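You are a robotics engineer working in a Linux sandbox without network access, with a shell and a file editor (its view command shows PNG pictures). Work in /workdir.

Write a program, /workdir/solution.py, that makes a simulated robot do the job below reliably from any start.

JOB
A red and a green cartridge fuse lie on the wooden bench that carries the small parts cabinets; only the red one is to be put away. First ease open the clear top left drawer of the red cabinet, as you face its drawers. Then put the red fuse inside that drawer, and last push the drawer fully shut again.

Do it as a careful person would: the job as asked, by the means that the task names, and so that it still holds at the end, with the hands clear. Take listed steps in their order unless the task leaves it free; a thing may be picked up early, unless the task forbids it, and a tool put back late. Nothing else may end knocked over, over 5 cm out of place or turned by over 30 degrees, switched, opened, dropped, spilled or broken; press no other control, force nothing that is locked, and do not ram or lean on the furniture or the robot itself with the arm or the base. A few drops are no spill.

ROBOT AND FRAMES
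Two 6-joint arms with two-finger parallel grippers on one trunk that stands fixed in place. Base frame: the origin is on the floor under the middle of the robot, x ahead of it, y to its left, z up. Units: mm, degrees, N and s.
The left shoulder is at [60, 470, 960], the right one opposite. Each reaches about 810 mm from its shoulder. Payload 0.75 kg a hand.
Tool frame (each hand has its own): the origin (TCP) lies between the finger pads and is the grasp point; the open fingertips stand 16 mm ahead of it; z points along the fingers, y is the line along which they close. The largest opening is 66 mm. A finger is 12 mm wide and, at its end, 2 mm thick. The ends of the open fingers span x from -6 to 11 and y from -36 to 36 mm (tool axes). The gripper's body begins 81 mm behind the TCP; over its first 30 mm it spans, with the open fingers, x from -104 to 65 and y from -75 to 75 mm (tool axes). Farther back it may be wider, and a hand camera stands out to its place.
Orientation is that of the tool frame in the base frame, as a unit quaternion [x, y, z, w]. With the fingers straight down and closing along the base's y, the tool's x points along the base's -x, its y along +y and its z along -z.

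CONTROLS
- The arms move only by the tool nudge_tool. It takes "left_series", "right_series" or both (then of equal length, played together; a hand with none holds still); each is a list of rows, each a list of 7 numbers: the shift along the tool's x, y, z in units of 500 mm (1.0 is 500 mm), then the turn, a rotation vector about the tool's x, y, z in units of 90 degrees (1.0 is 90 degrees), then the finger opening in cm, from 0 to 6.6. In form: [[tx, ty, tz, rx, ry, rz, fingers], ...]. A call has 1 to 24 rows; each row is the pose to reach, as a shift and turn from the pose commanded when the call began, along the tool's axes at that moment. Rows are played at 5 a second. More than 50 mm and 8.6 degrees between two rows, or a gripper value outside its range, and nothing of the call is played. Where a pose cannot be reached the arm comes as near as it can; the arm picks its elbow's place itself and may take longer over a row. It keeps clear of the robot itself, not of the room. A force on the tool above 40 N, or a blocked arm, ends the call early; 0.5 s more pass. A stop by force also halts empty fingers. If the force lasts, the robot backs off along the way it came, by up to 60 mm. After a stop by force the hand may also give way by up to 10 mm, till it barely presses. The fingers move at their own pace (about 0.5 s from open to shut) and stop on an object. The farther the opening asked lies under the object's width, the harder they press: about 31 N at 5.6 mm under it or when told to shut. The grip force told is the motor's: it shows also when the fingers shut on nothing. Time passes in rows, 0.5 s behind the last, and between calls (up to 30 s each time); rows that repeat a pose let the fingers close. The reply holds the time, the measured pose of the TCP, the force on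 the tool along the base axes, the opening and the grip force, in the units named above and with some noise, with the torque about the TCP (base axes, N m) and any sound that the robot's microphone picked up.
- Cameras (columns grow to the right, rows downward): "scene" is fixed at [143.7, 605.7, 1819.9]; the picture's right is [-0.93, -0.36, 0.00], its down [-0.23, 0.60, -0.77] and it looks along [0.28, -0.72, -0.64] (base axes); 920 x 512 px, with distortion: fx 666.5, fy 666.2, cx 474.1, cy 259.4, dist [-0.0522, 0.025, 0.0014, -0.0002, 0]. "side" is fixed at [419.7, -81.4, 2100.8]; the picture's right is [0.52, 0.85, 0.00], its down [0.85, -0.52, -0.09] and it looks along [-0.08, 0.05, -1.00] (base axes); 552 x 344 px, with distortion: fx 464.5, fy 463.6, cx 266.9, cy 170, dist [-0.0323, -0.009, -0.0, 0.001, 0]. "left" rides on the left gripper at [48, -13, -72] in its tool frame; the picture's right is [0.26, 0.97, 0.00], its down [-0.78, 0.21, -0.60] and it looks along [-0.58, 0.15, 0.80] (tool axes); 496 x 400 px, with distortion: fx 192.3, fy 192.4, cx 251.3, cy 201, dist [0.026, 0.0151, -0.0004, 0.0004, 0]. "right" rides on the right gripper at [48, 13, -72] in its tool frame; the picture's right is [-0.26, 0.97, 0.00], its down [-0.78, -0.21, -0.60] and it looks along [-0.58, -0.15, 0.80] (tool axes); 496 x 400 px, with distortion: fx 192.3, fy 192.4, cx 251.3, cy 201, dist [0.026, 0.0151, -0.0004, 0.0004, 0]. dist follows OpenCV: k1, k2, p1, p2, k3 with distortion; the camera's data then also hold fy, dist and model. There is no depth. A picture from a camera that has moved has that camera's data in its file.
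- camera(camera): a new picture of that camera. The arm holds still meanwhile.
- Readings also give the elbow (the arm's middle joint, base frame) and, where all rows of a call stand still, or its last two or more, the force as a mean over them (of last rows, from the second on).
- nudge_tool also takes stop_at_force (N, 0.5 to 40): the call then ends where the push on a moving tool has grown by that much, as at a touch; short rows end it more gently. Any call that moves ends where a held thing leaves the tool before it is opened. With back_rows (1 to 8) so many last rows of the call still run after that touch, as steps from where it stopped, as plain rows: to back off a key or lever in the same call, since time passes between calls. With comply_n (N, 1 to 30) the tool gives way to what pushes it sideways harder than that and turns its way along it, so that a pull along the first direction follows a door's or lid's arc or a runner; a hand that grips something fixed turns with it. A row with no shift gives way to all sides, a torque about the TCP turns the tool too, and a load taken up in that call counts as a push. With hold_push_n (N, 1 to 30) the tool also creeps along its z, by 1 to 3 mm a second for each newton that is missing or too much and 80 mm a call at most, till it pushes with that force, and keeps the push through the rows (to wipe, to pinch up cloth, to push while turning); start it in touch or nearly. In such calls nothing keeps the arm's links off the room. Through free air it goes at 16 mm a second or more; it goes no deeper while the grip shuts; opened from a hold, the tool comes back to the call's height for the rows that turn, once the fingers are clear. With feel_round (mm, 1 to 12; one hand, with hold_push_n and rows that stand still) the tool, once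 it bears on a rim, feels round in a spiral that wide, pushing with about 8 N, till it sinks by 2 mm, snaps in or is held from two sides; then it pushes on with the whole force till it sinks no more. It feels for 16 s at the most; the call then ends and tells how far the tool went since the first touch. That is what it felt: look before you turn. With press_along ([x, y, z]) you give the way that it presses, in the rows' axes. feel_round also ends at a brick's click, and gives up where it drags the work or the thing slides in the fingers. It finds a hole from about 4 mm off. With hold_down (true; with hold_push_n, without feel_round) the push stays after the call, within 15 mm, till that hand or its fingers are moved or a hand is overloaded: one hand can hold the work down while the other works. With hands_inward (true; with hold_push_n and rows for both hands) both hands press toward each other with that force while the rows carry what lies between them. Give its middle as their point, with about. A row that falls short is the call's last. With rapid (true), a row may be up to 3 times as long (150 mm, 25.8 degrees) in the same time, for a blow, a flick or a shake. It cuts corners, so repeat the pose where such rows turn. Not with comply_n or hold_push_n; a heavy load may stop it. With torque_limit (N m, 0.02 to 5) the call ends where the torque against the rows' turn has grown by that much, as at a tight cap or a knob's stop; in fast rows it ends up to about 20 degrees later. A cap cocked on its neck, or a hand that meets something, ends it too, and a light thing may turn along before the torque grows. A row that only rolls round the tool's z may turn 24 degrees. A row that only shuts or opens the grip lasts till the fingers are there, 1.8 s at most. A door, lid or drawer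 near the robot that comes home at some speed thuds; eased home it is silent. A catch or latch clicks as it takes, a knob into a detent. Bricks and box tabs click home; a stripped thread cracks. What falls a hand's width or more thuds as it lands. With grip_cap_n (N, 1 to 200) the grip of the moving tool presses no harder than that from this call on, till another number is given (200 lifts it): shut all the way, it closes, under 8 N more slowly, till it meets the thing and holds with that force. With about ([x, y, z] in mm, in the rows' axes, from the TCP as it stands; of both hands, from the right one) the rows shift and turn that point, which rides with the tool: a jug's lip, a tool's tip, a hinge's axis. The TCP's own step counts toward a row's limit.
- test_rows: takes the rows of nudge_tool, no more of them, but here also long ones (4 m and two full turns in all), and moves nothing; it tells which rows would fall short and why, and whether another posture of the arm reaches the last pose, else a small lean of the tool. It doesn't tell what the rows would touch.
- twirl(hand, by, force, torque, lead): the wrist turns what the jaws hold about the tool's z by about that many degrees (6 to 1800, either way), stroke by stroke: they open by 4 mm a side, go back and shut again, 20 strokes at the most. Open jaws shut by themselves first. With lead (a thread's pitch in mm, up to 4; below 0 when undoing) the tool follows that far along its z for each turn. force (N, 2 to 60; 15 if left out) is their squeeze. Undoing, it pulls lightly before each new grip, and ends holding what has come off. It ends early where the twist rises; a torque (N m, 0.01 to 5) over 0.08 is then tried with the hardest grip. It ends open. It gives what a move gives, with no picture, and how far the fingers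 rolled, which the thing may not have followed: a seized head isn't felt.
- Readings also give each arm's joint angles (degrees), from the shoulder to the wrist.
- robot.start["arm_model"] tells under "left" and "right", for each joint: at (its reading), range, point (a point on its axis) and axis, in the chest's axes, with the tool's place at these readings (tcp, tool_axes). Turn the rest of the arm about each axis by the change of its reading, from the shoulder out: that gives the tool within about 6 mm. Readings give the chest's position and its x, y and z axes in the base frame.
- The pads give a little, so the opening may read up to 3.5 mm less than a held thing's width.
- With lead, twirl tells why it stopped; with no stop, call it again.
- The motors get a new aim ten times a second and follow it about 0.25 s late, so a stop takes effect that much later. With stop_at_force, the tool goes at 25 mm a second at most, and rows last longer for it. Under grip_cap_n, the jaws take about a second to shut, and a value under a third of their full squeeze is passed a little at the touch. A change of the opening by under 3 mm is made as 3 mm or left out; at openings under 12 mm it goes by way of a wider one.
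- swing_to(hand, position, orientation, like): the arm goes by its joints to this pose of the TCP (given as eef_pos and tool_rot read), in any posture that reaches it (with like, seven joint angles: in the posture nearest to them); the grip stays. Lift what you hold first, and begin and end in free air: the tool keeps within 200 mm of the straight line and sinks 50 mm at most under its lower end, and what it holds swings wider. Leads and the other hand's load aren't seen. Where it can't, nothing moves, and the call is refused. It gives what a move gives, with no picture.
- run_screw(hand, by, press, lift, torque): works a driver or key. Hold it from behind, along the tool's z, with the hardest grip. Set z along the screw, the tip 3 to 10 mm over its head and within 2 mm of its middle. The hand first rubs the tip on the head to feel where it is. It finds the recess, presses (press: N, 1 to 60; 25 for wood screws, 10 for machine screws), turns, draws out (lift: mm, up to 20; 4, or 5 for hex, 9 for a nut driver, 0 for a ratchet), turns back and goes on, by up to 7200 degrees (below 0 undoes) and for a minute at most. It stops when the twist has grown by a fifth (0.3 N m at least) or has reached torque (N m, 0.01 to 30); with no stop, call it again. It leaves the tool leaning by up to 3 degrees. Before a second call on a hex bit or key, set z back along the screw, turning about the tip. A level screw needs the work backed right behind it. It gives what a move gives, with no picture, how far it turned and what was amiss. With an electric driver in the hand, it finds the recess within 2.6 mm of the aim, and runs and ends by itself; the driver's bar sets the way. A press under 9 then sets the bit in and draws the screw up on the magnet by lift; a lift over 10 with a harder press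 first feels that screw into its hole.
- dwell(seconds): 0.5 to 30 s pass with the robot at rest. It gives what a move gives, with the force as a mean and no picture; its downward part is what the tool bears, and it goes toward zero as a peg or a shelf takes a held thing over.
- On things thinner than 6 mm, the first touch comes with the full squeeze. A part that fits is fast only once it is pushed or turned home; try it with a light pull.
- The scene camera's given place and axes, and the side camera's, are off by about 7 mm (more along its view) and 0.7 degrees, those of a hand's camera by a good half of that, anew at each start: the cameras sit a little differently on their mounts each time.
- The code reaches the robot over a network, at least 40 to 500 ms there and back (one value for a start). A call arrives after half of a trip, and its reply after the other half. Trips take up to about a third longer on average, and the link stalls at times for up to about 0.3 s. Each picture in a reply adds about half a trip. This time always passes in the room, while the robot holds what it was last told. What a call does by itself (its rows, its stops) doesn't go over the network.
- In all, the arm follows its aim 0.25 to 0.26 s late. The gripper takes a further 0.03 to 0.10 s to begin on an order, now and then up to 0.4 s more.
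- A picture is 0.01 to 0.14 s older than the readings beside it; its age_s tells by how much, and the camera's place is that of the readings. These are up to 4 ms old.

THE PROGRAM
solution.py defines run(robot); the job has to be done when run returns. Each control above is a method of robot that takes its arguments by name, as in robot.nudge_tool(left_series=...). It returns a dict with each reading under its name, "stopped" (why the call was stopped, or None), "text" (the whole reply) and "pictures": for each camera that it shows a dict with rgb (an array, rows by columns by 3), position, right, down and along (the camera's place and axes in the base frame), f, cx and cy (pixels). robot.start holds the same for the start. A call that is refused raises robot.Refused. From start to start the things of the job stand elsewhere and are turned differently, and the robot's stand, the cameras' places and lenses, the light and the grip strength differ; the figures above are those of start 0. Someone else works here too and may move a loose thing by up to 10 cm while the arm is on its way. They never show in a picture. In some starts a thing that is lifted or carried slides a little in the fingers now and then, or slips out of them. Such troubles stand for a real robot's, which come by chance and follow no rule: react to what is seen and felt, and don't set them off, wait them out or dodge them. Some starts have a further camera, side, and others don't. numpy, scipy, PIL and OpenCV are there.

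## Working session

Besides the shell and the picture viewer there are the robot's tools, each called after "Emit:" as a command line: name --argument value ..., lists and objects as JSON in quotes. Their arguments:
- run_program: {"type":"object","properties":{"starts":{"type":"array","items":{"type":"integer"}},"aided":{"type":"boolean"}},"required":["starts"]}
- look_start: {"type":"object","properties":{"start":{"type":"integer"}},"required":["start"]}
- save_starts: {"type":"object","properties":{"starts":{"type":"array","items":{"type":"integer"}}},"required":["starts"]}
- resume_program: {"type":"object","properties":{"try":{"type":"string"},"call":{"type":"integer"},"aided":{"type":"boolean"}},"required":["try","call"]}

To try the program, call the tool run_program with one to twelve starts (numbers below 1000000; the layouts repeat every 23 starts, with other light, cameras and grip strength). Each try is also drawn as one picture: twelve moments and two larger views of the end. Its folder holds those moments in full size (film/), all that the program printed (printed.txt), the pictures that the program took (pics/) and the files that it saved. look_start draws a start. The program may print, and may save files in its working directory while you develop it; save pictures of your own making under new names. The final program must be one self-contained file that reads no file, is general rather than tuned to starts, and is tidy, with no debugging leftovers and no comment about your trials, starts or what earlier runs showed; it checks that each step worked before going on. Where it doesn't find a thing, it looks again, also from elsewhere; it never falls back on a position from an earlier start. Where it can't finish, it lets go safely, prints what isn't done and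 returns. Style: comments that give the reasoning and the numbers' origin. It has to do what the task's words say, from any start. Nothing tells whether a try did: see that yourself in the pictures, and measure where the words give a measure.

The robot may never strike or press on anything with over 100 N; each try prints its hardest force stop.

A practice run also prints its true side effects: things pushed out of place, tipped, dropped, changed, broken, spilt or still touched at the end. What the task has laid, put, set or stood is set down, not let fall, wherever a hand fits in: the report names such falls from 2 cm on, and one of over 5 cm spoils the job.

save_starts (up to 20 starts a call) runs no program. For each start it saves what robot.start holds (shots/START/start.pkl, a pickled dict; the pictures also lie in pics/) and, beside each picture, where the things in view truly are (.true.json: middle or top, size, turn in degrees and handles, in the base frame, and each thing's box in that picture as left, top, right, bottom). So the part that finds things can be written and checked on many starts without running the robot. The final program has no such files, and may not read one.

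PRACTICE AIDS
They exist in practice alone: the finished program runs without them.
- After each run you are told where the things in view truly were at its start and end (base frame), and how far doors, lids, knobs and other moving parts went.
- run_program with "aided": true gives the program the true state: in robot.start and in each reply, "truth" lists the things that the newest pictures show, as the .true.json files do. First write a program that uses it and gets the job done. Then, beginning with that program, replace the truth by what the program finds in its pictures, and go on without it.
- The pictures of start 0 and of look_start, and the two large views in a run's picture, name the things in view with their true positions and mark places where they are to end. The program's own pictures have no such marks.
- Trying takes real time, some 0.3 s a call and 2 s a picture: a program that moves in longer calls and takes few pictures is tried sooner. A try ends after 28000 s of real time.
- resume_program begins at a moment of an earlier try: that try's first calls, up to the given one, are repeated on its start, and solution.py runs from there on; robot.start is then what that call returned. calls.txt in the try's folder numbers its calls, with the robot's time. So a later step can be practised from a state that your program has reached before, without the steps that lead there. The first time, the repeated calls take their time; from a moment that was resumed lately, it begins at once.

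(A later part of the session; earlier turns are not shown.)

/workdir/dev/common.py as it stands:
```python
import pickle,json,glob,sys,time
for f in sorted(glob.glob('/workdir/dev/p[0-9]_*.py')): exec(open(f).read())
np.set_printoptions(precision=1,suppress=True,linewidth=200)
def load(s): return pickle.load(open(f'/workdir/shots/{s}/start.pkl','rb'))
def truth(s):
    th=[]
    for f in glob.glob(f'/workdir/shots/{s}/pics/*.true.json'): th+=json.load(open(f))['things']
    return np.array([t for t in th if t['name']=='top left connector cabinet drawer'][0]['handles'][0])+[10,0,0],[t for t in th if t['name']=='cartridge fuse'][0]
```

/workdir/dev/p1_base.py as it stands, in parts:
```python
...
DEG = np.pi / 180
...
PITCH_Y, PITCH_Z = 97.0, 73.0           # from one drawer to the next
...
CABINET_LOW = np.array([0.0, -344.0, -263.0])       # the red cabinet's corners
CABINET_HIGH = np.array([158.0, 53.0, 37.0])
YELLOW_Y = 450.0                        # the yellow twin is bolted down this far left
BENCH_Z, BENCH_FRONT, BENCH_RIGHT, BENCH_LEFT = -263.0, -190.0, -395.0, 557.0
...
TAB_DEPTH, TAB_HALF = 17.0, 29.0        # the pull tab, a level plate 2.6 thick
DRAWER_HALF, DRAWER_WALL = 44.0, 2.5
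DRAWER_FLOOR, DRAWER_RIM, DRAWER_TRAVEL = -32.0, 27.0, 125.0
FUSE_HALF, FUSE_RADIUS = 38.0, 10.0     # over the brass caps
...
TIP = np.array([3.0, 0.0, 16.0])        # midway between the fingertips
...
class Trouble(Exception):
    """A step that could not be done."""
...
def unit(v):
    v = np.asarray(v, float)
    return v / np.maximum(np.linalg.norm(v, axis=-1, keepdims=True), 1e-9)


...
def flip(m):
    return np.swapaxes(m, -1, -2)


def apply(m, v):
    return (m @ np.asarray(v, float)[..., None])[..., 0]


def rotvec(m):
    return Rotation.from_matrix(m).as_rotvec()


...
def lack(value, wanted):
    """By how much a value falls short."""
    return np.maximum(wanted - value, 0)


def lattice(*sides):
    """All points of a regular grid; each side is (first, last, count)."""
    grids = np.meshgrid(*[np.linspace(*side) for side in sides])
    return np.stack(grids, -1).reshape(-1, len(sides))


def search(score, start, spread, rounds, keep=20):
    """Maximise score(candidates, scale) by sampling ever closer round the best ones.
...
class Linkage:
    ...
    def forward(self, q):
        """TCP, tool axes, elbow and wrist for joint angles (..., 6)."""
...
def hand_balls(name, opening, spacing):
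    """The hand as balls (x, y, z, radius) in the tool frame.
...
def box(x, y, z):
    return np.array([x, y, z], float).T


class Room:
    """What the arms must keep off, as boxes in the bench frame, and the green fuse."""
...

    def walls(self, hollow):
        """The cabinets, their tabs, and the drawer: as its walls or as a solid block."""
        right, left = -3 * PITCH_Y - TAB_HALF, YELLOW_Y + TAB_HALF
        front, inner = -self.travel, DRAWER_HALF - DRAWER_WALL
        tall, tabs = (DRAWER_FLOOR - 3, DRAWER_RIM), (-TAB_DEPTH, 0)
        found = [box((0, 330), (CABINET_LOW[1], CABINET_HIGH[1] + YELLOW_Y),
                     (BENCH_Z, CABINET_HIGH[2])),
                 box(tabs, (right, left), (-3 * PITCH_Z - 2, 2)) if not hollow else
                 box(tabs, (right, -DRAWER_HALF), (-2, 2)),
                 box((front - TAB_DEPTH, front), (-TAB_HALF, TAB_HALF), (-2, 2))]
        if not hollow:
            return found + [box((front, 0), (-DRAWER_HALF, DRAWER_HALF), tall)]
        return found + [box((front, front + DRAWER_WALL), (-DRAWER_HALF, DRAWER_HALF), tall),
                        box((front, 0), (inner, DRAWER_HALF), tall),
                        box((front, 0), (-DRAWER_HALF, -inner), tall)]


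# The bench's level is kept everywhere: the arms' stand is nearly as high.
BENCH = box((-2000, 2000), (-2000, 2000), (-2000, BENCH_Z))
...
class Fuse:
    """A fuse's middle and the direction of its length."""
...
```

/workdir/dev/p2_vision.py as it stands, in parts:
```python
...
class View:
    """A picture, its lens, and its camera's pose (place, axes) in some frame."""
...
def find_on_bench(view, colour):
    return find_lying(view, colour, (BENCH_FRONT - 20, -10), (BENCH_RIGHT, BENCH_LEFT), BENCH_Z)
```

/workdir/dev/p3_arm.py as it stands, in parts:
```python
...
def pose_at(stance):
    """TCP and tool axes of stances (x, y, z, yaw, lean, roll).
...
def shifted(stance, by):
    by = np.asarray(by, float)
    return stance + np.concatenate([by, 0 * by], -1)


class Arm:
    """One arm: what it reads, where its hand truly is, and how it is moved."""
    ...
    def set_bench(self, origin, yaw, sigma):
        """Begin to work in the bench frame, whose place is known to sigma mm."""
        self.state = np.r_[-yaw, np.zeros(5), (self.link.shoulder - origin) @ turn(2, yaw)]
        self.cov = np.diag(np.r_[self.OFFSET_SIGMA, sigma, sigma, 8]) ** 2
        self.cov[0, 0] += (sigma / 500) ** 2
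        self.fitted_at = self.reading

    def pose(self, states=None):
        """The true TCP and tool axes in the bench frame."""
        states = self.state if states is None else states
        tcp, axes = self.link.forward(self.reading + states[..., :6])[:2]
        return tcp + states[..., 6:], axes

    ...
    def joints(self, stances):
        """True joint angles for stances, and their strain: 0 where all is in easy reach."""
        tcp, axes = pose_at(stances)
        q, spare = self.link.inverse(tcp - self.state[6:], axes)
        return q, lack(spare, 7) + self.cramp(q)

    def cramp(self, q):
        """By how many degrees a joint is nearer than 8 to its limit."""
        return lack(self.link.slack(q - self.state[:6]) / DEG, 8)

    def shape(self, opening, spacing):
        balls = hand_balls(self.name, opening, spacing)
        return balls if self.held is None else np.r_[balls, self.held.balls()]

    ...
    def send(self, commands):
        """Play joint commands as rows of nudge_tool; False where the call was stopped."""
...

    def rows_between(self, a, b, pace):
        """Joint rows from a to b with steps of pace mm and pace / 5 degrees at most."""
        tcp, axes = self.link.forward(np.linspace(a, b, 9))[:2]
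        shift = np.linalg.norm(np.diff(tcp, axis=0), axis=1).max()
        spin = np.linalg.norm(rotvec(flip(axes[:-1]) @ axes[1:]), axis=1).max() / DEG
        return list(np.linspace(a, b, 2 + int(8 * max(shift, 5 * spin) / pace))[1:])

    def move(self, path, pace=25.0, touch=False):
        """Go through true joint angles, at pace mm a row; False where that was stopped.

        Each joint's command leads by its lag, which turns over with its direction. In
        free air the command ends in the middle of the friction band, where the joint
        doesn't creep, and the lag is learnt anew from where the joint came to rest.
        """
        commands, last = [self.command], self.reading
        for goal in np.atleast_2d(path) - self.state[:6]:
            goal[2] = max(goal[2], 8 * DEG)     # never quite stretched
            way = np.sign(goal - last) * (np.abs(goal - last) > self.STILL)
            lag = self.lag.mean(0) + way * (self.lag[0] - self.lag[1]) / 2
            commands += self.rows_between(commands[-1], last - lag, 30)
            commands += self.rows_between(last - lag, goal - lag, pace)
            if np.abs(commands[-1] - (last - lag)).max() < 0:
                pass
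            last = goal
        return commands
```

```bash
cd /workdir/dev; python - <<'E'
s=open('p1_base.py').read()
a=s.index("    def walls(self"); b=s.index("# The bench's level")
s=s[:a]+'''    def walls(self, hollow):
        """The cabinets and the drawer: as its walls if hollow, else as a solid block."""
        front, inner = -self.travel, DRAWER_HALF - DRAWER_WALL
        wide, tall = (-DRAWER_HALF, DRAWER_HALF), (DRAWER_FLOOR - 3, DRAWER_RIM)
        found = [box((0, 330), (CABINET_LOW[1], CABINET_HIGH[1] + YELLOW_Y),
                     (BENCH_Z, CABINET_HIGH[2])),
                 box((front - TAB_DEPTH, front), (-TAB_HALF, TAB_HALF), (-2, 2))]
        if hollow:
            return found + [box((front, front + DRAWER_WALL), wide, tall),
                            box((front, 0), (inner, DRAWER_HALF), tall),
                            box((front, 0), (-DRAWER_HALF, -inner), tall)]
        all_tabs = box((-TAB_DEPTH, 0), (-3 * PITCH_Y - TAB_HALF, YELLOW_Y + TAB_HALF),
                       (-3 * PITCH_Z - 2, 2))
        return found + [box((front, 0), wide, tall), all_tabs]


'''+s[b:]
open('p1_base.py','w').write(s)
s=open('p3_arm.py').read()
a=s.index("    def rows_between")
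s=s[:a]+'''    def rows_between(self, a, b, pace):
        """Joint rows from a to b, in steps of at most pace mm and pace / 6 degrees."""
        tcp, axes = self.link.forward(np.linspace(a, b, 9))[:2]
        shift = np.linalg.norm(np.diff(tcp, axis=0), axis=1).max()
        spin = np.linalg.norm(rotvec(flip(axes[:-1]) @ axes[1:]), axis=1).max() / DEG
        return list(np.linspace(a, b, 2 + int(8 * max(shift, 6 * spin) / pace))[1:])

    def move(self, path, pace=28.0, touch=False):
        """Go through true joint angles at pace mm a row; False where that was stopped.

        Each joint's command leads by its lag, which turns over with its direction. In
        free air the command ends in the middle of the friction band, where the joint
        doesn't creep, and the lag is learnt anew from where the joint came to rest.
        """
        rows, last = [self.command], self.reading
        middle, half = self.lag.mean(0), (self.lag[0] - self.lag[1]) / 2
        for goal in np.atleast_2d(path) - self.state[:6]:
            goal[2] = max(goal[2], 8 * DEG)     # never quite stretched
            way = np.sign(goal - last) * (np.abs(goal - last) > self.STILL)
            rows += [row - middle - way * half for row in self.rows_between(last, goal, pace)]
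            last = goal
        rows += [rows[-1]] * 3 + ([] if touch else [last - middle])
        commands = [row for a, b in zip(rows, rows[1:]) for row in self.rows_between(a, b, 42)]
        if not self.send(np.array(commands)):
            return False
        debug_move(self, last, way, touch)  #DEBUG
        if not touch:
            self.lag += np.array([way > 0, way < 0]) * (self.reading - last)
            self.lag = np.clip(self.lag, self.LAG - 1.5 * DEG, self.LAG + 1.5 * DEG)
            self.lag[1] = np.maximum(self.lag[1], self.lag[0])
        return True

    def grip(self, opening):
        """Open or shut the fingers with the arm at rest; returns the width reached."""
        self.opening = opening
        self.send(np.tile(self.command, (3, 1)))
        return self.width

    def miss(self, stance):
        """How far the hand is from a stance; a degree counts as 1 mm, as at the fingers' root."""
        (tcp, axes), (goal, goal_axes) = self.pose(), pose_at(stance)
        return max(np.linalg.norm(tcp - goal), np.linalg.norm(rotvec(axes.T @ goal_axes)) / DEG)

    def settle(self, stance, within=1.0, pace=12.0):
        """Go straight to a stance nearby, correcting till it is met."""
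        for _ in range(4):
            if self.miss(stance) < within:
                break
            if not self.move(self.joints(stance)[0], pace):
                return False
        return self.miss(stance) < within + 3

    def travel(self, goal):
        """Go to true joint angles round all obstacles; False where that was stopped.

        The straight line in joint space is bent by three sine waves a joint. A fuse is
        carried over the bench, so that it can't fall to the floor if it slips.
        """
        start = self.reading + self.state[:6]
        balls = self.shape(max(self.opening, self.width), 32)
        count = np.clip(len(self.rows_between(start, goal, 50)), 6, 24)
        t = np.linspace(0, 1, count + 1)[:, None]
        waves = np.sin(np.pi * t * [1, 2, 3])
        spread = np.outer([1, 0.5, 0.25], [8, 10, 14, 12, 12, 20]).ravel() * DEG

        def paths(bends):
            return start + t * (goal - start) + waves @ bends.reshape(-1, 3, 6)

        def score(bends, _):
            q = paths(bends)
            cost = crowding(self.gaps(q, balls), 35)
            cost += 30 * (self.cramp(q) ** 2 + lack(q[..., 2] / DEG, 12) ** 2)
            if self.held is not None:
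                ahead = self.link.forward(q)[0][..., 0] + self.state[6]
                cost += 0.2 * lack(ahead, BENCH_FRONT + 60) ** 2
            return -cost.mean(1) - 4 * ((bends / spread) ** 2).sum(1)

        bends = np.zeros(18)
        for effort in (1, 2, 4):
            if score(bends[None], 1)[0] < -5:
                rounds = [(120 * effort, scale) for scale in np.geomspace(1.0, 0.05, 10)]
                bends = search(score, bends, spread * effort ** 0.5, rounds, keep=6)[0]
            path = paths(bends)[0]
            gaps = self.gaps(path, balls).min(-1)
            debug_route(self, effort, gaps, bends, path)  #DEBUG
            if gaps.min() > min(15, gaps[0] - 3, gaps[-1] - 3) and self.cramp(path).max() < 7:
                return self.move(path[1:])
        raise Trouble("the %s arm found no free way" % self.name)

    def go(self, stance):
        return self.travel(self.joints(stance)[0])

    def go_home(self):
        if np.abs(self.reading - self.home).max() > 5 * DEG:
            self.travel(self.home + self.state[:6])


def crowding(gaps, wanted):
    return (lack(gaps, wanted) ** 2).sum(-1)


'''
open('p3_arm.py','w').write(s)
E
cat > p4_plan.py <<'E'
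# ---------------------------------------------------------------- planning

PICK_OPENING = 38.0     # 10 mm of play a side round the fuse's 18 mm body
DROP_OPENING = 25.0     # the drawer is only 83 mm wide, and the fingers' roots add 52
PICK_LEAN = 40 * DEG    # the wrist can't reach the drawer with much less, and with much
                        # more the hand's rail meets the drawer's rim
# A fuse in the tool frame, as the usual grasp holds it.
USUAL_HOLD = Fuse([3, 0, 7], [np.cos(PICK_LEAN), 0, np.sin(PICK_LEAN)])


def back_off(stance, distance):
    """Stances that far back along the way in: halfway between up and along the fingers."""
    return shifted(stance, distance * unit([0, 0, 1] - pose_at(stance)[1][..., 2]))


def grasp_at(middle, yaw, heading, lean, roll):
    """Stances with the fingers round a lying fuse's point and their tips on the bench."""
    angles = np.stack(np.broadcast_arrays(heading, lean, roll), -1)
    axes = pose_at(np.concatenate([0 * angles, angles], -1))[1]
    slope = np.abs(axes[..., 2, :])
    # The lowest corner of the tips is 5 mm to the side in x and 10.5 mm in y.
    bite = (FUSE_RADIUS - 5 * slope[..., 0] - 10.5 * slope[..., 1]) / np.maximum(slope[..., 2], 0.1)
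    between = TIP - bite[..., None] * [0, 0, 1]
    return np.concatenate([middle - apply(axes, between), angles], -1)


def bench_cost(arm, stances, balls):
    """The cost of coming down to stances at the bench, and whether they can be done."""
    q, strain = arm.joints(np.stack([back_off(stances, d) for d in (0, 28, 56)], -2))
    gaps = arm.gaps(q, balls, landing=True).min(-2)
    strain = strain.max(-1)
    return crowding(gaps, 20) + 50 * strain ** 2, (gaps.min(-1) > 7) & (strain < 2)


def plan_grasp(arm, fuse, for_drawer):
    """The best grasp of a fuse on the bench as (stance, cost), or None.

    For the drawer the fuse must sit squarely in the leaning hand. Just to shift it on
    the bench, the hand may be rolled or askew and may hold it off its middle.
    """
    balls = hand_balls(arm.name, PICK_OPENING, 24)
    wanted = np.array([0, PICK_LEAN if for_drawer else 20 * DEG, 0, 0])
    allowed = np.array([4 * DEG, 12 * DEG, 12 * DEG, 8] if for_drawer else
                       [30 * DEG, 55 * DEG, 28 * DEG, 20])

    def judge(grasps):
        heading, lean, roll, shift = grasps.T
        stances = grasp_at(fuse.middle + shift[:, None] * fuse.axis, fuse.yaw, heading, lean, roll)
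        askew = (heading - fuse.yaw + np.pi / 2) % np.pi - np.pi / 2
        off = np.abs(np.c_[askew, lean, roll, shift] - wanted) / allowed
        cost, possible = bench_cost(arm, stances, balls)
        cost += (150 * off ** 2 + 1e5 * lack(-off, -0.9) ** 2).sum(1)
        return stances, cost, possible & (off.max(1) < 1)

    found = []
    for heading in (fuse.yaw, fuse.yaw + np.pi):
        best = search(lambda grasps, _: -judge(grasps)[1], wanted + [heading, 0, 0, 0], allowed / 2,
                      ((400, 1.0), (200, 0.4), (150, 0.15), (100, 0.05)), keep=8)[0]
        stances, cost, possible = judge(best[None])
        if possible[0]:
            found.append((stances[0], cost[0]))
    return min(found, key=lambda plan: plan[1], default=None)


def plan_lookout(arm, grasp):
    """A roomy stance over a grasp, turned alike, with the fuse and the drawers in view."""
    balls = hand_balls(arm.name, PICK_OPENING, 32)
    wanted = back_off(grasp, 130)

    def score(stances, _):
        q, strain = arm.joints(stances)
        off = (((stances - wanted) / [1, 1, 1, 0.3 * DEG, 0.3 * DEG, 0.3 * DEG]) ** 2).sum(1)
        return -crowding(arm.gaps(q, balls), 45) - 50 * strain ** 2 - 0.1 * off

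    return search(score, wanted, [25, 25, 25, 5 * DEG, 5 * DEG, 5 * DEG],
                  ((300, 1.0), (200, 0.5), (200, 0.2)), keep=8)[0]


def resting(held, middle, angles, floor):
    """Stances that bring a held fuse's middle over (x, y) and it or the tips onto a floor.

    Also returns how far the fuse's middle has yet to sink when it is let go there.
    """
    axes = pose_at(np.c_[0 * angles, angles])[1]
    tips = np.array([[x, y, TIP[2], 0] for x in (-2, 8) for y in (-11, 11)])
    low = np.r_[held.balls(), tips]
    z = floor - (axes[:, 2] @ low[:, :3].T - low[:, 3]).min(1)
    offset = axes @ held.middle
    return (np.c_[middle - offset[:, :2], z, angles], z + offset[:, 2] - floor - FUSE_RADIUS)


def plan_spot(arm, grasp, placer):
    """Where arm should lay its fuse down so that placer can grasp it for the drawer."""
    balls = arm.shape(PICK_OPENING, 32)
    empty = hand_balls(placer.name, PICK_OPENING, 32)
    here = arm.pose()[0]

    def judge(spots):
        angles = np.c_[spots[:, 2], np.tile(grasp[4:], (len(spots), 1))]
        stances = resting(arm.held, spots[:, :2], angles, BENCH_Z)[0]
        cost, possible = bench_cost(arm, stances, balls)
        axis = pose_at(stances)[1] @ arm.held.axis
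        yaw = np.arctan2(axis[:, 1], axis[:, 0])
        middle = np.c_[spots[:, :2], np.full(len(spots), BENCH_Z + FUSE_RADIUS)]
        # The fuse may come to lie a little turned, so the next grasp must allow for that.
        next_cost = np.min([sum(bench_cost(placer, grasp_at(middle, yaw, yaw + end + turned,
                                                            PICK_LEAN, 0.0), empty)[0]
                                for turned in (-15 * DEG, 15 * DEG)) for end in (0, np.pi)], 0)
        cost += next_cost + 0.05 * (spots[:, 0] + 110) ** 2
        cost += 0.1 * np.linalg.norm(spots[:, :2] - here[:2], axis=1)
        cost += 20 * np.abs(arm.joints(stances)[0][:, 5] - arm.reading[5])
        return stances, cost, possible

    seeds = lattice((-110, -110, 1), (-250, 350, 21), (0, 345 * DEG, 24))
    best = search(lambda spots, _: -judge(spots)[1], seeds, [10, 15, 8 * DEG],
                  ((0, 1.0), (150, 1.0), (100, 0.3)), keep=8)[0]
    stances, _, possible = judge(best[None])
    return stances[0] if possible[0] else None


def plan_drawer(arm, held):
    """Stances from the fuse's place in the drawer up into the open, and their cost.

    Returns None where the arm can't set the fuse down there. The arm is nearly at full
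    stretch and the fingers nearly fill the drawer, so lean, yaw and roll are traded
    against the gaps, level by level.
    """
    balls = np.r_[hand_balls(arm.name, DROP_OPENING, 5), held.balls()]
    steps = np.array([8, 2, 4, 3 * DEG, 4 * DEG, 2 * DEG])

    def cost_of(stances, wanted):
        q, strain = arm.joints(stances)
        gaps = arm.gaps(q, balls, hollow=True)
        return crowding(gaps, wanted) + 10 * crowding(gaps, 1) + 4 * strain ** 2, gaps.min(-1), strain

    def lowest(guesses):
        stances, fall = resting(held, guesses[:, :2], guesses[:, 3:], DRAWER_FLOOR)
        height = np.abs(guesses[:, 2]) + 1
        stances[:, 2] += height
        cost, gap, strain = cost_of(stances, 7)
        fall += height
        return stances, cost + 0.25 * fall ** 2 + 20 * lack(-fall, -13) ** 2, gap, strain, fall

    guess = [-arm.room.travel / 2, 0, 2, 0, PICK_LEAN, 0]
    rounds = [(300, scale) for scale in np.geomspace(1.5, 0.05, 7)]
    best = search(lambda guesses, _: -lowest(guesses)[1], guess, steps, rounds, keep=8)[0]
    stance, cost, gap, strain, fall = (part[0] for part in lowest(best[None]))
    debug_plan(arm, stance, cost, gap, strain, fall)  #DEBUG
    if gap < -1 or strain > 4 or fall > 16:
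        return None
    way = [stance]
    while arm.gaps(arm.joints(way[-1])[0], balls).min() < 14 and len(way) < 10:
        above = shifted(way[-1], [0, 0, 13])

        def score(stances, _):
            return -cost_of(stances, 6 + 2 * len(way))[0] - 4 * (((stances - above) / steps) ** 2).sum(1)

        way.append(search(score, above, steps * [1, 1, 0, 1, 1, 1],
                          ((150, 0.7), (120, 0.3), (100, 0.1)), keep=6)[0])
    return np.array(way), cost


E
cat > p0_debug.py <<'E'
import pickle  #DEBUG
LAST, LOG, VERBOSE = [], [], [True]  #DEBUG
def say(*a):  #DEBUG
    import numpy  #DEBUG
    numpy.set_printoptions(precision=1, suppress=True, linewidth=200)  #DEBUG
    if VERBOSE[0]: print(*a)  #DEBUG
def debug_look(arm, view, before, fit):  #DEBUG
    now = arm.pose()  #DEBUG
    LOG.append(dict(kind="look", arm=arm.name, reading=arm.reading, state=arm.state, cov=arm.cov, lens=arm.lens, lens_axes=arm.lens_axes, n=fit[2] if fit else 0, width=arm.width, travel=arm.room.travel, rgb=view.rgb.astype("uint8"), focus=view.focus, centre=view.centre, dist=view.dist, place=view.place, axes=view.axes, pose=now, before=before))  #DEBUG
    say("  look", sum(e["kind"] == "look" for e in LOG) - 1, arm.name, fit[2] if fit else None, "at", now[0], "jump", now[0] - before[0], rotvec(now[1] @ before[1].T) / DEG, "off", arm.state[:6] / DEG)  #DEBUG
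def debug_move(arm, goal, way, touch):  #DEBUG
    err = arm.link.forward(arm.reading)[0] - arm.link.forward(goal)[0]  #DEBUG
    LOG.append(dict(kind="move", arm=arm.name, goal=goal, way=way, touch=touch, reading=arm.reading, lag=arm.lag.copy()))  #DEBUG
    say("    move", "T" if touch else "", arm.pose()[0], "err", err, (arm.reading - goal) / DEG * 10, way)  #DEBUG
def debug_route(arm, effort, gaps, bends, path):  #DEBUG
    say("    route", effort, "gaps %.0f %.0f %.0f" % (gaps[0], gaps.min(), gaps[-1]), "bend %.0f" % (abs(bends).max() / DEG), "dq", (path[-1] - path[0]) / DEG, "minx %.0f" % (arm.link.forward(path)[0][:, 0].min() + arm.state[6]))  #DEBUG
def debug_plan(arm, stance, cost, gap, strain, fall):  #DEBUG
    say("  drawer plan", arm.name, stance[:3], stance[3:] / DEG, "cost %.0f gap %.1f strain %.1f fall %.1f" % (cost, gap, strain, fall))  #DEBUG
E
cat > t5.py <<'E'
exec(open('common.py').read())
class R: pass
seen=set()
for s in range(23):
    r=R(); r.start=load(s); O,f=truth(s); room=Room(); room.travel=122
    arms=[Arm(r,n,room) for n in ('right','left')]
    for a in arms: a.set_bench(O,0,10)
    v=View(r.start['pictures']['side']); v.place=v.place-O; room.green=find_on_bench(v,'green')
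    if tuple(O) not in seen:
        seen.add(tuple(O)); print('==',O)
        for a in arms:
            t0=time.time(); p=plan_drawer(a,USUAL_HOLD)
            if p:
                for st in p[0]:
                    q,strain=a.joints(st); print('     ',st[:3],st[3:]/DEG,'%.1f %.1f'%(strain,a.gaps(q,np.r_[hand_balls(a.name,25,5),USUAL_HOLD.balls()],hollow=True).min()),q/DEG)
                print('   t %.1f'%(time.time()-t0))
E
python t5.py
```

```text
== [ 540.  -55. 1123.]
  drawer plan right [-57.9   0.3 -12.8] [-4.1 33.5  6.9] cost 41 gap 2.3 strain 0.1 fall 5.0
      [-57.9   0.3 -12.8] [-4.1 33.5  6.9] 0.1 2.3 [  52.4  -40.4   17.3  -23.9   88.1 -126. ]
      [-59.    0.1   0.2] [-5.3 35.7  8.2] 0.3 3.6 [  53.1  -41.2   17.   -25.9   87.7 -124.1]
      [-62.9   1.6  13.2] [-5.1 36.7  9.9] 0.2 6.8 [  53.5  -42.4   17.2  -26.    87.1 -123.4]
      [-64.4   1.3  26.2] [-3.9 39.6 10. ] 0.0 11.9 [  54.2  -44.2   19.   -28.2   85.1 -123.5]
      [-66.4   1.9  39.2] [-3.9 41.7 10.6] 0.0 14.6 [  55.   -44.5   17.8  -30.    85.2 -123.1]
      [-67.8   1.5  52.2] [-3.3 44.4 10.8] 0.0 19.9 [  55.7  -45.2   17.7  -32.3   84.4 -123.1]
      [-71.3   1.5  65.2] [-2.1 45.6 11.5] 0.2 28.1 [  56.1  -46.1   17.2  -32.4   84.1 -123.9]
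   t 0.1
  drawer plan left [-76.6   5.1  -7.8] [ -8.   54.  -11.3] cost 138 gap 0.2 strain 0.4 fall 12.5
      [-76.6   5.1  -7.8] [ -8.   54.  -11.3] 0.4 0.2 [-62.6 -35.2  16.9  39.3  69.3 118.7]
      [-74.7   6.8   5.2] [-11.4  56.8 -10.7] 0.0 0.3 [-62.2 -39.   22.8  40.5  64.3 119.5]
      [-64.6   8.6  18.2] [-15.5  55.6 -11.3] 0.0 0.5 [-59.8 -38.4  18.5  33.6  64.  127.7]
      [-66.5   8.7  31.2] [-16.4  58.1 -13. ] 0.0 0.5 [-60.  -41.1  22.5  35.1  60.2 125.3]
      [-70.5   8.8  44.2] [-17.6  57.9 -12.8] 0.0 9.4 [-60.  -40.4  18.5  33.   62.6 128.8]
      [-72.3   9.2  57.2] [-17.7  59.7 -13.3] 0.0 18.4 [-60.4 -40.7  17.4  34.3  62.5 128.2]
      [-72.4   9.2  70.2] [-18.9  61.9 -13.6] 0.1 27.4 [-60.5 -41.4  17.4  35.   61.1 128.6]
   t 0.1
== [ 490.   -5. 1123.]
  drawer plan right [-80.7   2.4 -16.3] [ 3.1 41.7  0.7] cost 53 gap 0.6 strain 0.0 fall 2.5
      [-80.7   2.4 -16.3] [ 3.1 41.7  0.7] 0.0 0.6 [  64.7  -44.5   28.8  -35.8   83.7 -121.2]
      [-80.3   3.4  -3.3] [ 3.6 44.6  0. ] 0.0 0.7 [  65.5  -44.5   27.5  -38.6   83.8 -121.9]
      [-64.5   4.6   9.7] [ 6.  43.4  0.7] 0.3 4.1 [  63.2  -40.5   17.1  -35.    86.6 -128.9]
      [-66.1   4.5  22.7] [ 6.9 45.2  1. ] 0.2 9.8 [  63.6  -41.5   17.2  -36.    85.8 -129.6]
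      [-66.7   4.1  35.7] [ 7.5 47.3  1.8] 0.0 15.2 [  63.9  -42.9   18.1  -37.1   84.3 -129.4]
      [-67.7   3.6  48.7] [ 8.  49.8  1.7] 0.0 18.3 [  64.5  -43.8   18.4  -39.1   83.3 -129.6]
      [-67.2   3.5  61.7] [ 9.3 51.4  2.1] 0.0 26.3 [  64.5  -44.6   17.9  -39.4   82.2 -130.9]
   t 0.1
  drawer plan left [-81.2   0.5 -13.1] [ 0.  49.2  0.9] cost 50 gap 1.0 strain 0.0 fall 6.6
      [-81.2   0.5 -13.1] [ 0.  49.2  0.9] 0.0 1.0 [-67.5 -42.6  28.4  45.1  83.6 116.2]
      [-80.9  -0.3  -0.1] [-0.  52.6  1.8] 0.0 1.1 [-68.3 -42.4  27.3  48.6  83.8 116.6]
      [-80.5   0.   12.9] [ 0.  54.7  1.8] 0.0 1.1 [-68.7 -42.2  25.5  50.4  84.2 117.4]
      [-69.5   0.5  25.9] [-3.9 51.1  1.5] 0.6 8.4 [-66.3 -39.9  16.6  44.3  86.  126.4]
      [-68.5   0.7  38.9] [-4.5 53.5  1.1] 0.0 14.5 [-66.6 -41.   17.4  46.   84.4 126.3]
      [-70.4   0.7  51.9] [-5.8 55.   0.9] 0.0 17.0 [-66.8 -42.1  17.5  46.5  83.4 127.4]
      [-72.5   0.4  64.9] [-6.7 56.8  0.4] 0.0 23.9 [-67.2 -43.   17.6  47.5  82.4 127.8]
   t 0.1
== [ 540. -255. 1123.]
  drawer plan right [-58.1   0.2 -14.7] [ 0.1 36.2  0. ] cost 35 gap 2.8 strain 0.0 fall 3.4
      [-58.1   0.2 -14.7] [ 0.1 36.2  0. ] 0.0 2.8 [  35.3  -76.3   73.9  -22.4   63.3 -139.8]
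      [-59.9   1.   -1.7] [ 0.7 29.7  0.2] 0.0 3.9 [  33.7  -73.    64.9  -16.2   73.1 -145.7]
      [-60.6   1.   11.3] [ 0.7 28.3  0.6] 0.0 9.2 [  33.2  -72.1   60.7  -14.7   77.  -147.1]
      [-62.1   1.   24.3] [ 0.4 28.2  0.8] 0.0 11.9 [  33.3  -71.7   57.6  -14.5   79.7 -147.4]
      [-64.2   0.8  37.3] [ 0.1 28.5  0.5] 0.0 13.9 [  33.8  -71.2   54.5  -15.1   82.5 -147.4]
      [-66.7   1.2  50.3] [ 0.1 28.9  0.3] 0.0 16.5 [  34.2  -71.    51.7  -15.5   84.7 -147.8]
      [-66.7   1.2  63.3] [ 0.1 28.9  0.3] 0.0 20.3 [  34.2  -69.8   47.5  -15.5   87.7 -148.6]
   t 0.1
  drawer plan left [-86.5   9.6  -5.8] [-19.6  62.9  -1.8] cost 73660 gap 56.9 strain 135.5 fall 15.7
== [ 540.   -5. 1123.]
  drawer plan right [-80.6   4.6 -15.9] [ 3.4 43.2  4.8] cost 51 gap 0.7 strain 0.0 fall 3.0
      [-80.6   4.6 -15.9] [ 3.4 43.2  4.8] 0.0 0.7 [  59.6  -38.7   19.1  -32.8   80.7 -125.1]
      [-79.7   3.9  -2.9] [ 3.7 47.3  5.5] 0.0 0.8 [  60.3  -41.6   23.7  -36.4   76.8 -122.6]
      [-78.9   4.3  10.1] [ 3.7 51.2  6.2] 0.0 0.8 [  61.   -43.2   26.1  -40.1   74.2 -120.2]
      [-71.8   5.2  23.1] [ 6.9 49.9  5. ] 0.8 6.0 [  59.7  -39.7   16.4  -36.    77.8 -128.7]
      [-69.4   5.4  36.1] [ 7.6 53.3  4.6] 0.2 13.5 [  60.1  -40.6   17.2  -38.8   75.7 -128.5]
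      [-70.5   4.9  49.1] [ 8.4 55.   5.1] 0.0 15.6 [  60.2  -41.6   17.4  -39.4   74.7 -128.9]
      [-72.6   4.8  62.1] [ 8.9 57.2  5. ] 0.0 21.6 [  60.8  -42.4   17.5  -41.1   73.9 -128.9]
      [-74.9   4.4  75.1] [ 9.4 59.3  5.5] 0.0 30.4 [  61.2  -43.4   17.9  -42.5   72.9 -128.6]
   t 0.1
  drawer plan left [-80.7   1.6 -10.8] [-0.  53.4  0.7] cost 66 gap 1.1 strain 0.0 fall 9.4
      [-80.7   1.6 -10.8] [-0.  53.4  0.7] 0.0 1.1 [-63.3 -36.8  19.7  46.9  80.6 120.5]
      [-80.6   0.8   2.2] [-0.  57.2 -2.2] 0.0 1.0 [-63.8 -40.2  25.5  50.1  76.1 115.4]
      [-80.2  -0.4  15.2] [-0.3 61.3 -2.7] 0.0 1.1 [-64.4 -41.3  27.4  54.1  74.  113.2]
      [-74.5  -2.3  28.2] [-5.3 55.9 -2.3] 0.7 6.5 [-62.2 -38.6  16.6  44.4  76.9 125.7]
      [-70.4  -1.3  41.2] [-6.1 58.8 -2. ] 0.3 13.6 [-62.2 -39.3  17.   46.4  75.  126.1]
      [-72.9  -0.9  54.2] [-6.7 60.8 -1.9] 0.0 15.7 [-62.6 -40.3  17.5  47.9  74.1 126.3]
      [-73.   -1.   67.2] [-7.6 62.7 -2.3] 0.2 24.2 [-62.7 -41.   17.2  48.7  73.  126.8]
   t 0.1
== [ 490.  -55. 1123.]
  drawer plan right [-58.    3.5 -12.8] [ 6.1 33.8 -2.8] cost 35 gap 3.1 strain 0.0 fall 5.0
      [-58.    3.5 -12.8] [ 6.1 33.8 -2.8] 0.0 3.1 [  57.8  -48.4   31.5  -27.5   86.7 -132.5]
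      [-58.8   3.8   0.2] [ 9.  29.4 -3. ] 0.0 4.9 [  56.5  -43.1   17.9  -23.3   95.8 -139.6]
      [-59.7   3.4  13.2] [10.2 30.9 -2.3] 0.0 9.5 [  56.6  -44.1   17.5  -23.5   95.2 -140.8]
      [-63.5   3.5  26.2] [10.5 33.  -2. ] 0.0 13.0 [  57.4  -45.8   18.6  -24.7   94.  -140.6]
      [-65.    3.3  39.2] [11.  34.9 -1.8] 0.0 14.4 [  57.9  -46.3   17.5  -25.8   93.9 -141.3]
      [-65.5   2.6  52.2] [11.9 36.9 -1.3] 0.0 16.5 [  58.2  -47.4   17.5  -26.6   92.9 -142. ]
      [-65.6   2.6  65.2] [12.7 39.7 -1.5] 0.0 24.8 [  58.7  -48.5   17.9  -28.3   91.4 -142.7]
   t 0.1
  drawer plan left [-82.9  -4.6  -8.7] [-4.5 58.5 -3.8] cost 75 gap 0.9 strain 0.0 fall 12.2
      [-82.9  -4.6  -8.7] [-4.5 58.5 -3.8] 0.0 0.9 [-70.8 -34.5  18.   51.7  77.8 113.8]
      [-83.1  -4.5   4.3] [-4.3 62.2 -3.8] 0.0 1.1 [-71.4 -35.2  18.9  55.5  76.9 112.3]
      [-83.1  -4.8  17.3] [-4.5 65.9 -4.7] 0.0 1.2 [-71.9 -36.5  21.1  59.3  75.  109.7]
      [-83.4  -5.5  30.3] [-4.8 67.2 -5.9] 0.0 1.2 [-72.1 -36.3  18.9  59.8  74.9 110.2]
      [-74.9  -5.7  43.3] [-8.1 67.  -4.9] 0.4 11.1 [-70.7 -36.7  17.   57.   72.8 115.6]
      [-74.2  -5.9  56.3] [-9.  69.6 -4.9] 0.0 15.7 [-70.9 -37.5  17.6  59.1  71.2 115.4]
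      [-74.7  -5.9  69.3] [-10.4  70.6  -5.6] 0.1 23.5 [-70.7 -38.4  17.3  58.8  69.9 116.3]
   t 0.1
== [ 540.   45. 1123.]
  drawer plan right [-69.2  -5.  -11.7] [14.4 50.2  6.3] cost 122 gap 0.4 strain 0.0 fall 8.1
      [-69.2  -5.  -11.7] [14.4 50.2  6.3] 0.0 0.4 [  59.9  -36.6   18.   -32.3   69.3 -130.9]
      [-73.7  -5.4   1.3] [13.8 53.5  5.9] 0.0 0.4 [  61.1  -38.6   20.8  -36.5   67.7 -128.1]
      [-73.3  -5.2  14.3] [14.4 55.5  5.9] 0.0 0.3 [  61.3  -39.    20.1  -37.6   67.  -128.4]
      [-68.5  -4.6  27.3] [16.3 56.2  6.8] 0.5 0.4 [  60.5  -38.4   16.8  -35.3   66.8 -131.7]
      [-70.9  -4.5  40.3] [18.5 57.9  5.5] 0.1 9.6 [  60.6  -39.6   17.3  -35.6   65.6 -134.1]
      [-72.8  -4.1  53.3] [18.9 60.2  5.6] 0.0 16.1 [  61.1  -40.4   17.6  -37.3   64.5 -133.6]
      [-75.2  -4.   66.3] [20.1 61.9  5.3] 0.0 22.8 [  61.3  -41.3   17.4  -37.8   63.6 -134.6]
   t 0.1
  drawer plan left [-57.6  -5.6 -13.6] [-5.1 36.6 -2.5] cost 45 gap 2.3 strain 0.1 fall 4.6
      [-57.6  -5.6 -13.6] [-5.1 36.6 -2.5] 0.1 2.3 [-53.6 -39.7  17.4  25.2  85.1 134.7]
      [-59.1  -6.   -0.6] [-5.2 38.5 -3.3] 0.1 3.1 [-54.1 -40.7  17.3  26.2  84.4 134.2]
      [-67.9  -5.3  12.4] [-6.4 38.7 -3.3] 0.3 5.9 [-54.7 -42.   17.1  26.   85.4 135.4]
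      [-68.1  -5.3  25.4] [-6.4 41.3 -3.6] 0.0 12.4 [-55.2 -43.1  17.6  27.9  84.1 134.8]
      [-68.9  -5.2  38.4] [-6.7 43.1 -4.6] 0.2 13.6 [-55.5 -43.9  17.2  28.6  83.4 134.7]
      [-71.3  -4.7  51.4] [-7.9 45.  -4.6] 0.0 17.7 [-55.9 -45.2  17.8  29.5  82.3 135.5]
      [-74.1  -4.5  64.4] [-8.9 46.7 -4.7] 0.0 25.6 [-56.3 -46.1  17.5  30.1  81.8 136.3]
   t 0.1
== [ 540. -105. 1123.]
  drawer plan right [-58.1  -2.6 -13. ] [-5.1 33.8  2.4] cost 35 gap 2.9 strain 0.0 fall 4.8
      [-58.1  -2.6 -13. ] [-5.1 33.8  2.4] 0.0 2.9 [  49.6  -51.8   37.2  -26.    82.6 -126.2]
      [-59.7  -2.   -0. ] [-5.5 29.1  3.1] 0.0 4.8 [  48.4  -47.3   25.2  -21.4   91.5 -129.8]
      [-60.1  -1.9  13. ] [-5.4 29.2  2.9] 0.0 9.2 [  48.5  -44.5   17.5  -21.7   96.2 -131.7]
      [-64.8  -2.4  26. ] [-5.  31.1  3.2] 0.0 14.2 [  49.3  -46.1   18.3  -23.2   95.6 -131.7]
      [-65.1  -2.8  39. ] [-4.4 32.8  4.1] 0.1 14.2 [  49.5  -46.6   17.3  -23.8   95.2 -132.2]
      [-67.7  -2.3  52. ] [-3.2 34.8  4.6] 0.0 17.6 [  50.1  -47.9   17.5  -24.8   94.2 -133. ]
      [-70.9  -2.5  65. ] [-2.6 36.6  5.4] 0.0 26.8 [  50.7  -49.1   17.6  -25.7   93.5 -133.1]
   t 0.1
  drawer plan left [-72.8   6.9  -5.1] [-16.9  61.4  -6.2] cost 1746 gap -0.9 strain 17.8 fall 16.2
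== [ 590.  -55. 1123.]
  drawer plan right [-81.1  -0.2 -12.9] [ 0.  49.4  0.6] cost 52 gap 1.0 strain 0.0 fall 6.8
      [-81.1  -0.2 -12.9] [ 0.  49.4  0.6] 0.0 1.0 [  54.3  -45.1   32.9  -40.    72.5 -123.4]
      [-80.7  -0.5   0.1] [-0.1 52.9 -0.4] 0.0 1.0 [  55.1  -45.6   33.   -43.7   72.  -122.7]
      [-80.6  -0.5  13.1] [-0.1 54.4 -0.9] 0.0 1.1 [  55.4  -45.2   30.6  -44.9   73.  -123.9]
      [-72.6   0.8  26.1] [ 1.6 51.6 -0.6] 0.5 8.2 [  53.9  -39.8   16.8  -39.5   78.9 -132.4]
      [-68.4   0.6  39.1] [ 1.9 54.8  0. ] 0.0 14.8 [  54.   -41.    18.2  -41.6   76.1 -131.5]
      [-69.    0.7  52.1] [ 3.1 56.2  0.1] 0.1 18.1 [  54.   -41.6   17.3  -41.7   75.5 -133. ]
      [-69.6   0.7  65.1] [ 4.  58.2  0. ] 0.2 25.5 [  54.2  -42.3   17.2  -42.7   74.4 -133.7]
   t 0.1
  drawer plan left [-71.5   5.7  -7.6] [-15.1  60.2  -8.7] cost 262 gap -0.3 strain 3.0 fall 13.6
      [-71.5   5.7  -7.6] [-15.1  60.2  -8.7] 3.0 -0.3 [-57.3 -31.4  13.1  37.6  59.7 128.3]
      [-77.2   5.1   5.4] [-16.6  63.2  -8.2] 0.0 0.5 [-58.  -35.4  19.8  41.1  55.5 125.7]
      [-77.4   5.1  18.4] [-16.7  66.1  -7.5] 0.0 0.4 [-58.5 -35.9  20.   44.3  54.5 124.6]
      [-74.    4.8  31.4] [-18.7  66.2  -9.5] 0.3 0.5 [-57.4 -35.7  17.1  40.1  53.9 128. ]
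      [-73.6   4.7  44.4] [-23.3  66.   -8.7] 0.8 8.8 [-56.1 -36.8  16.4  34.1  52.3 135.4]
      [-74.4   4.3  57.4] [-23.8  69.2  -8.2] 0.0 16.9 [-56.5 -38.1  18.1  37.2  49.8 133.8]
      [-76.5   4.6  70.4] [-24.   70.9  -8.8] 0.1 23.8 [-56.7 -38.4  17.2  38.   49.5 133.3]
   t 0.1
```

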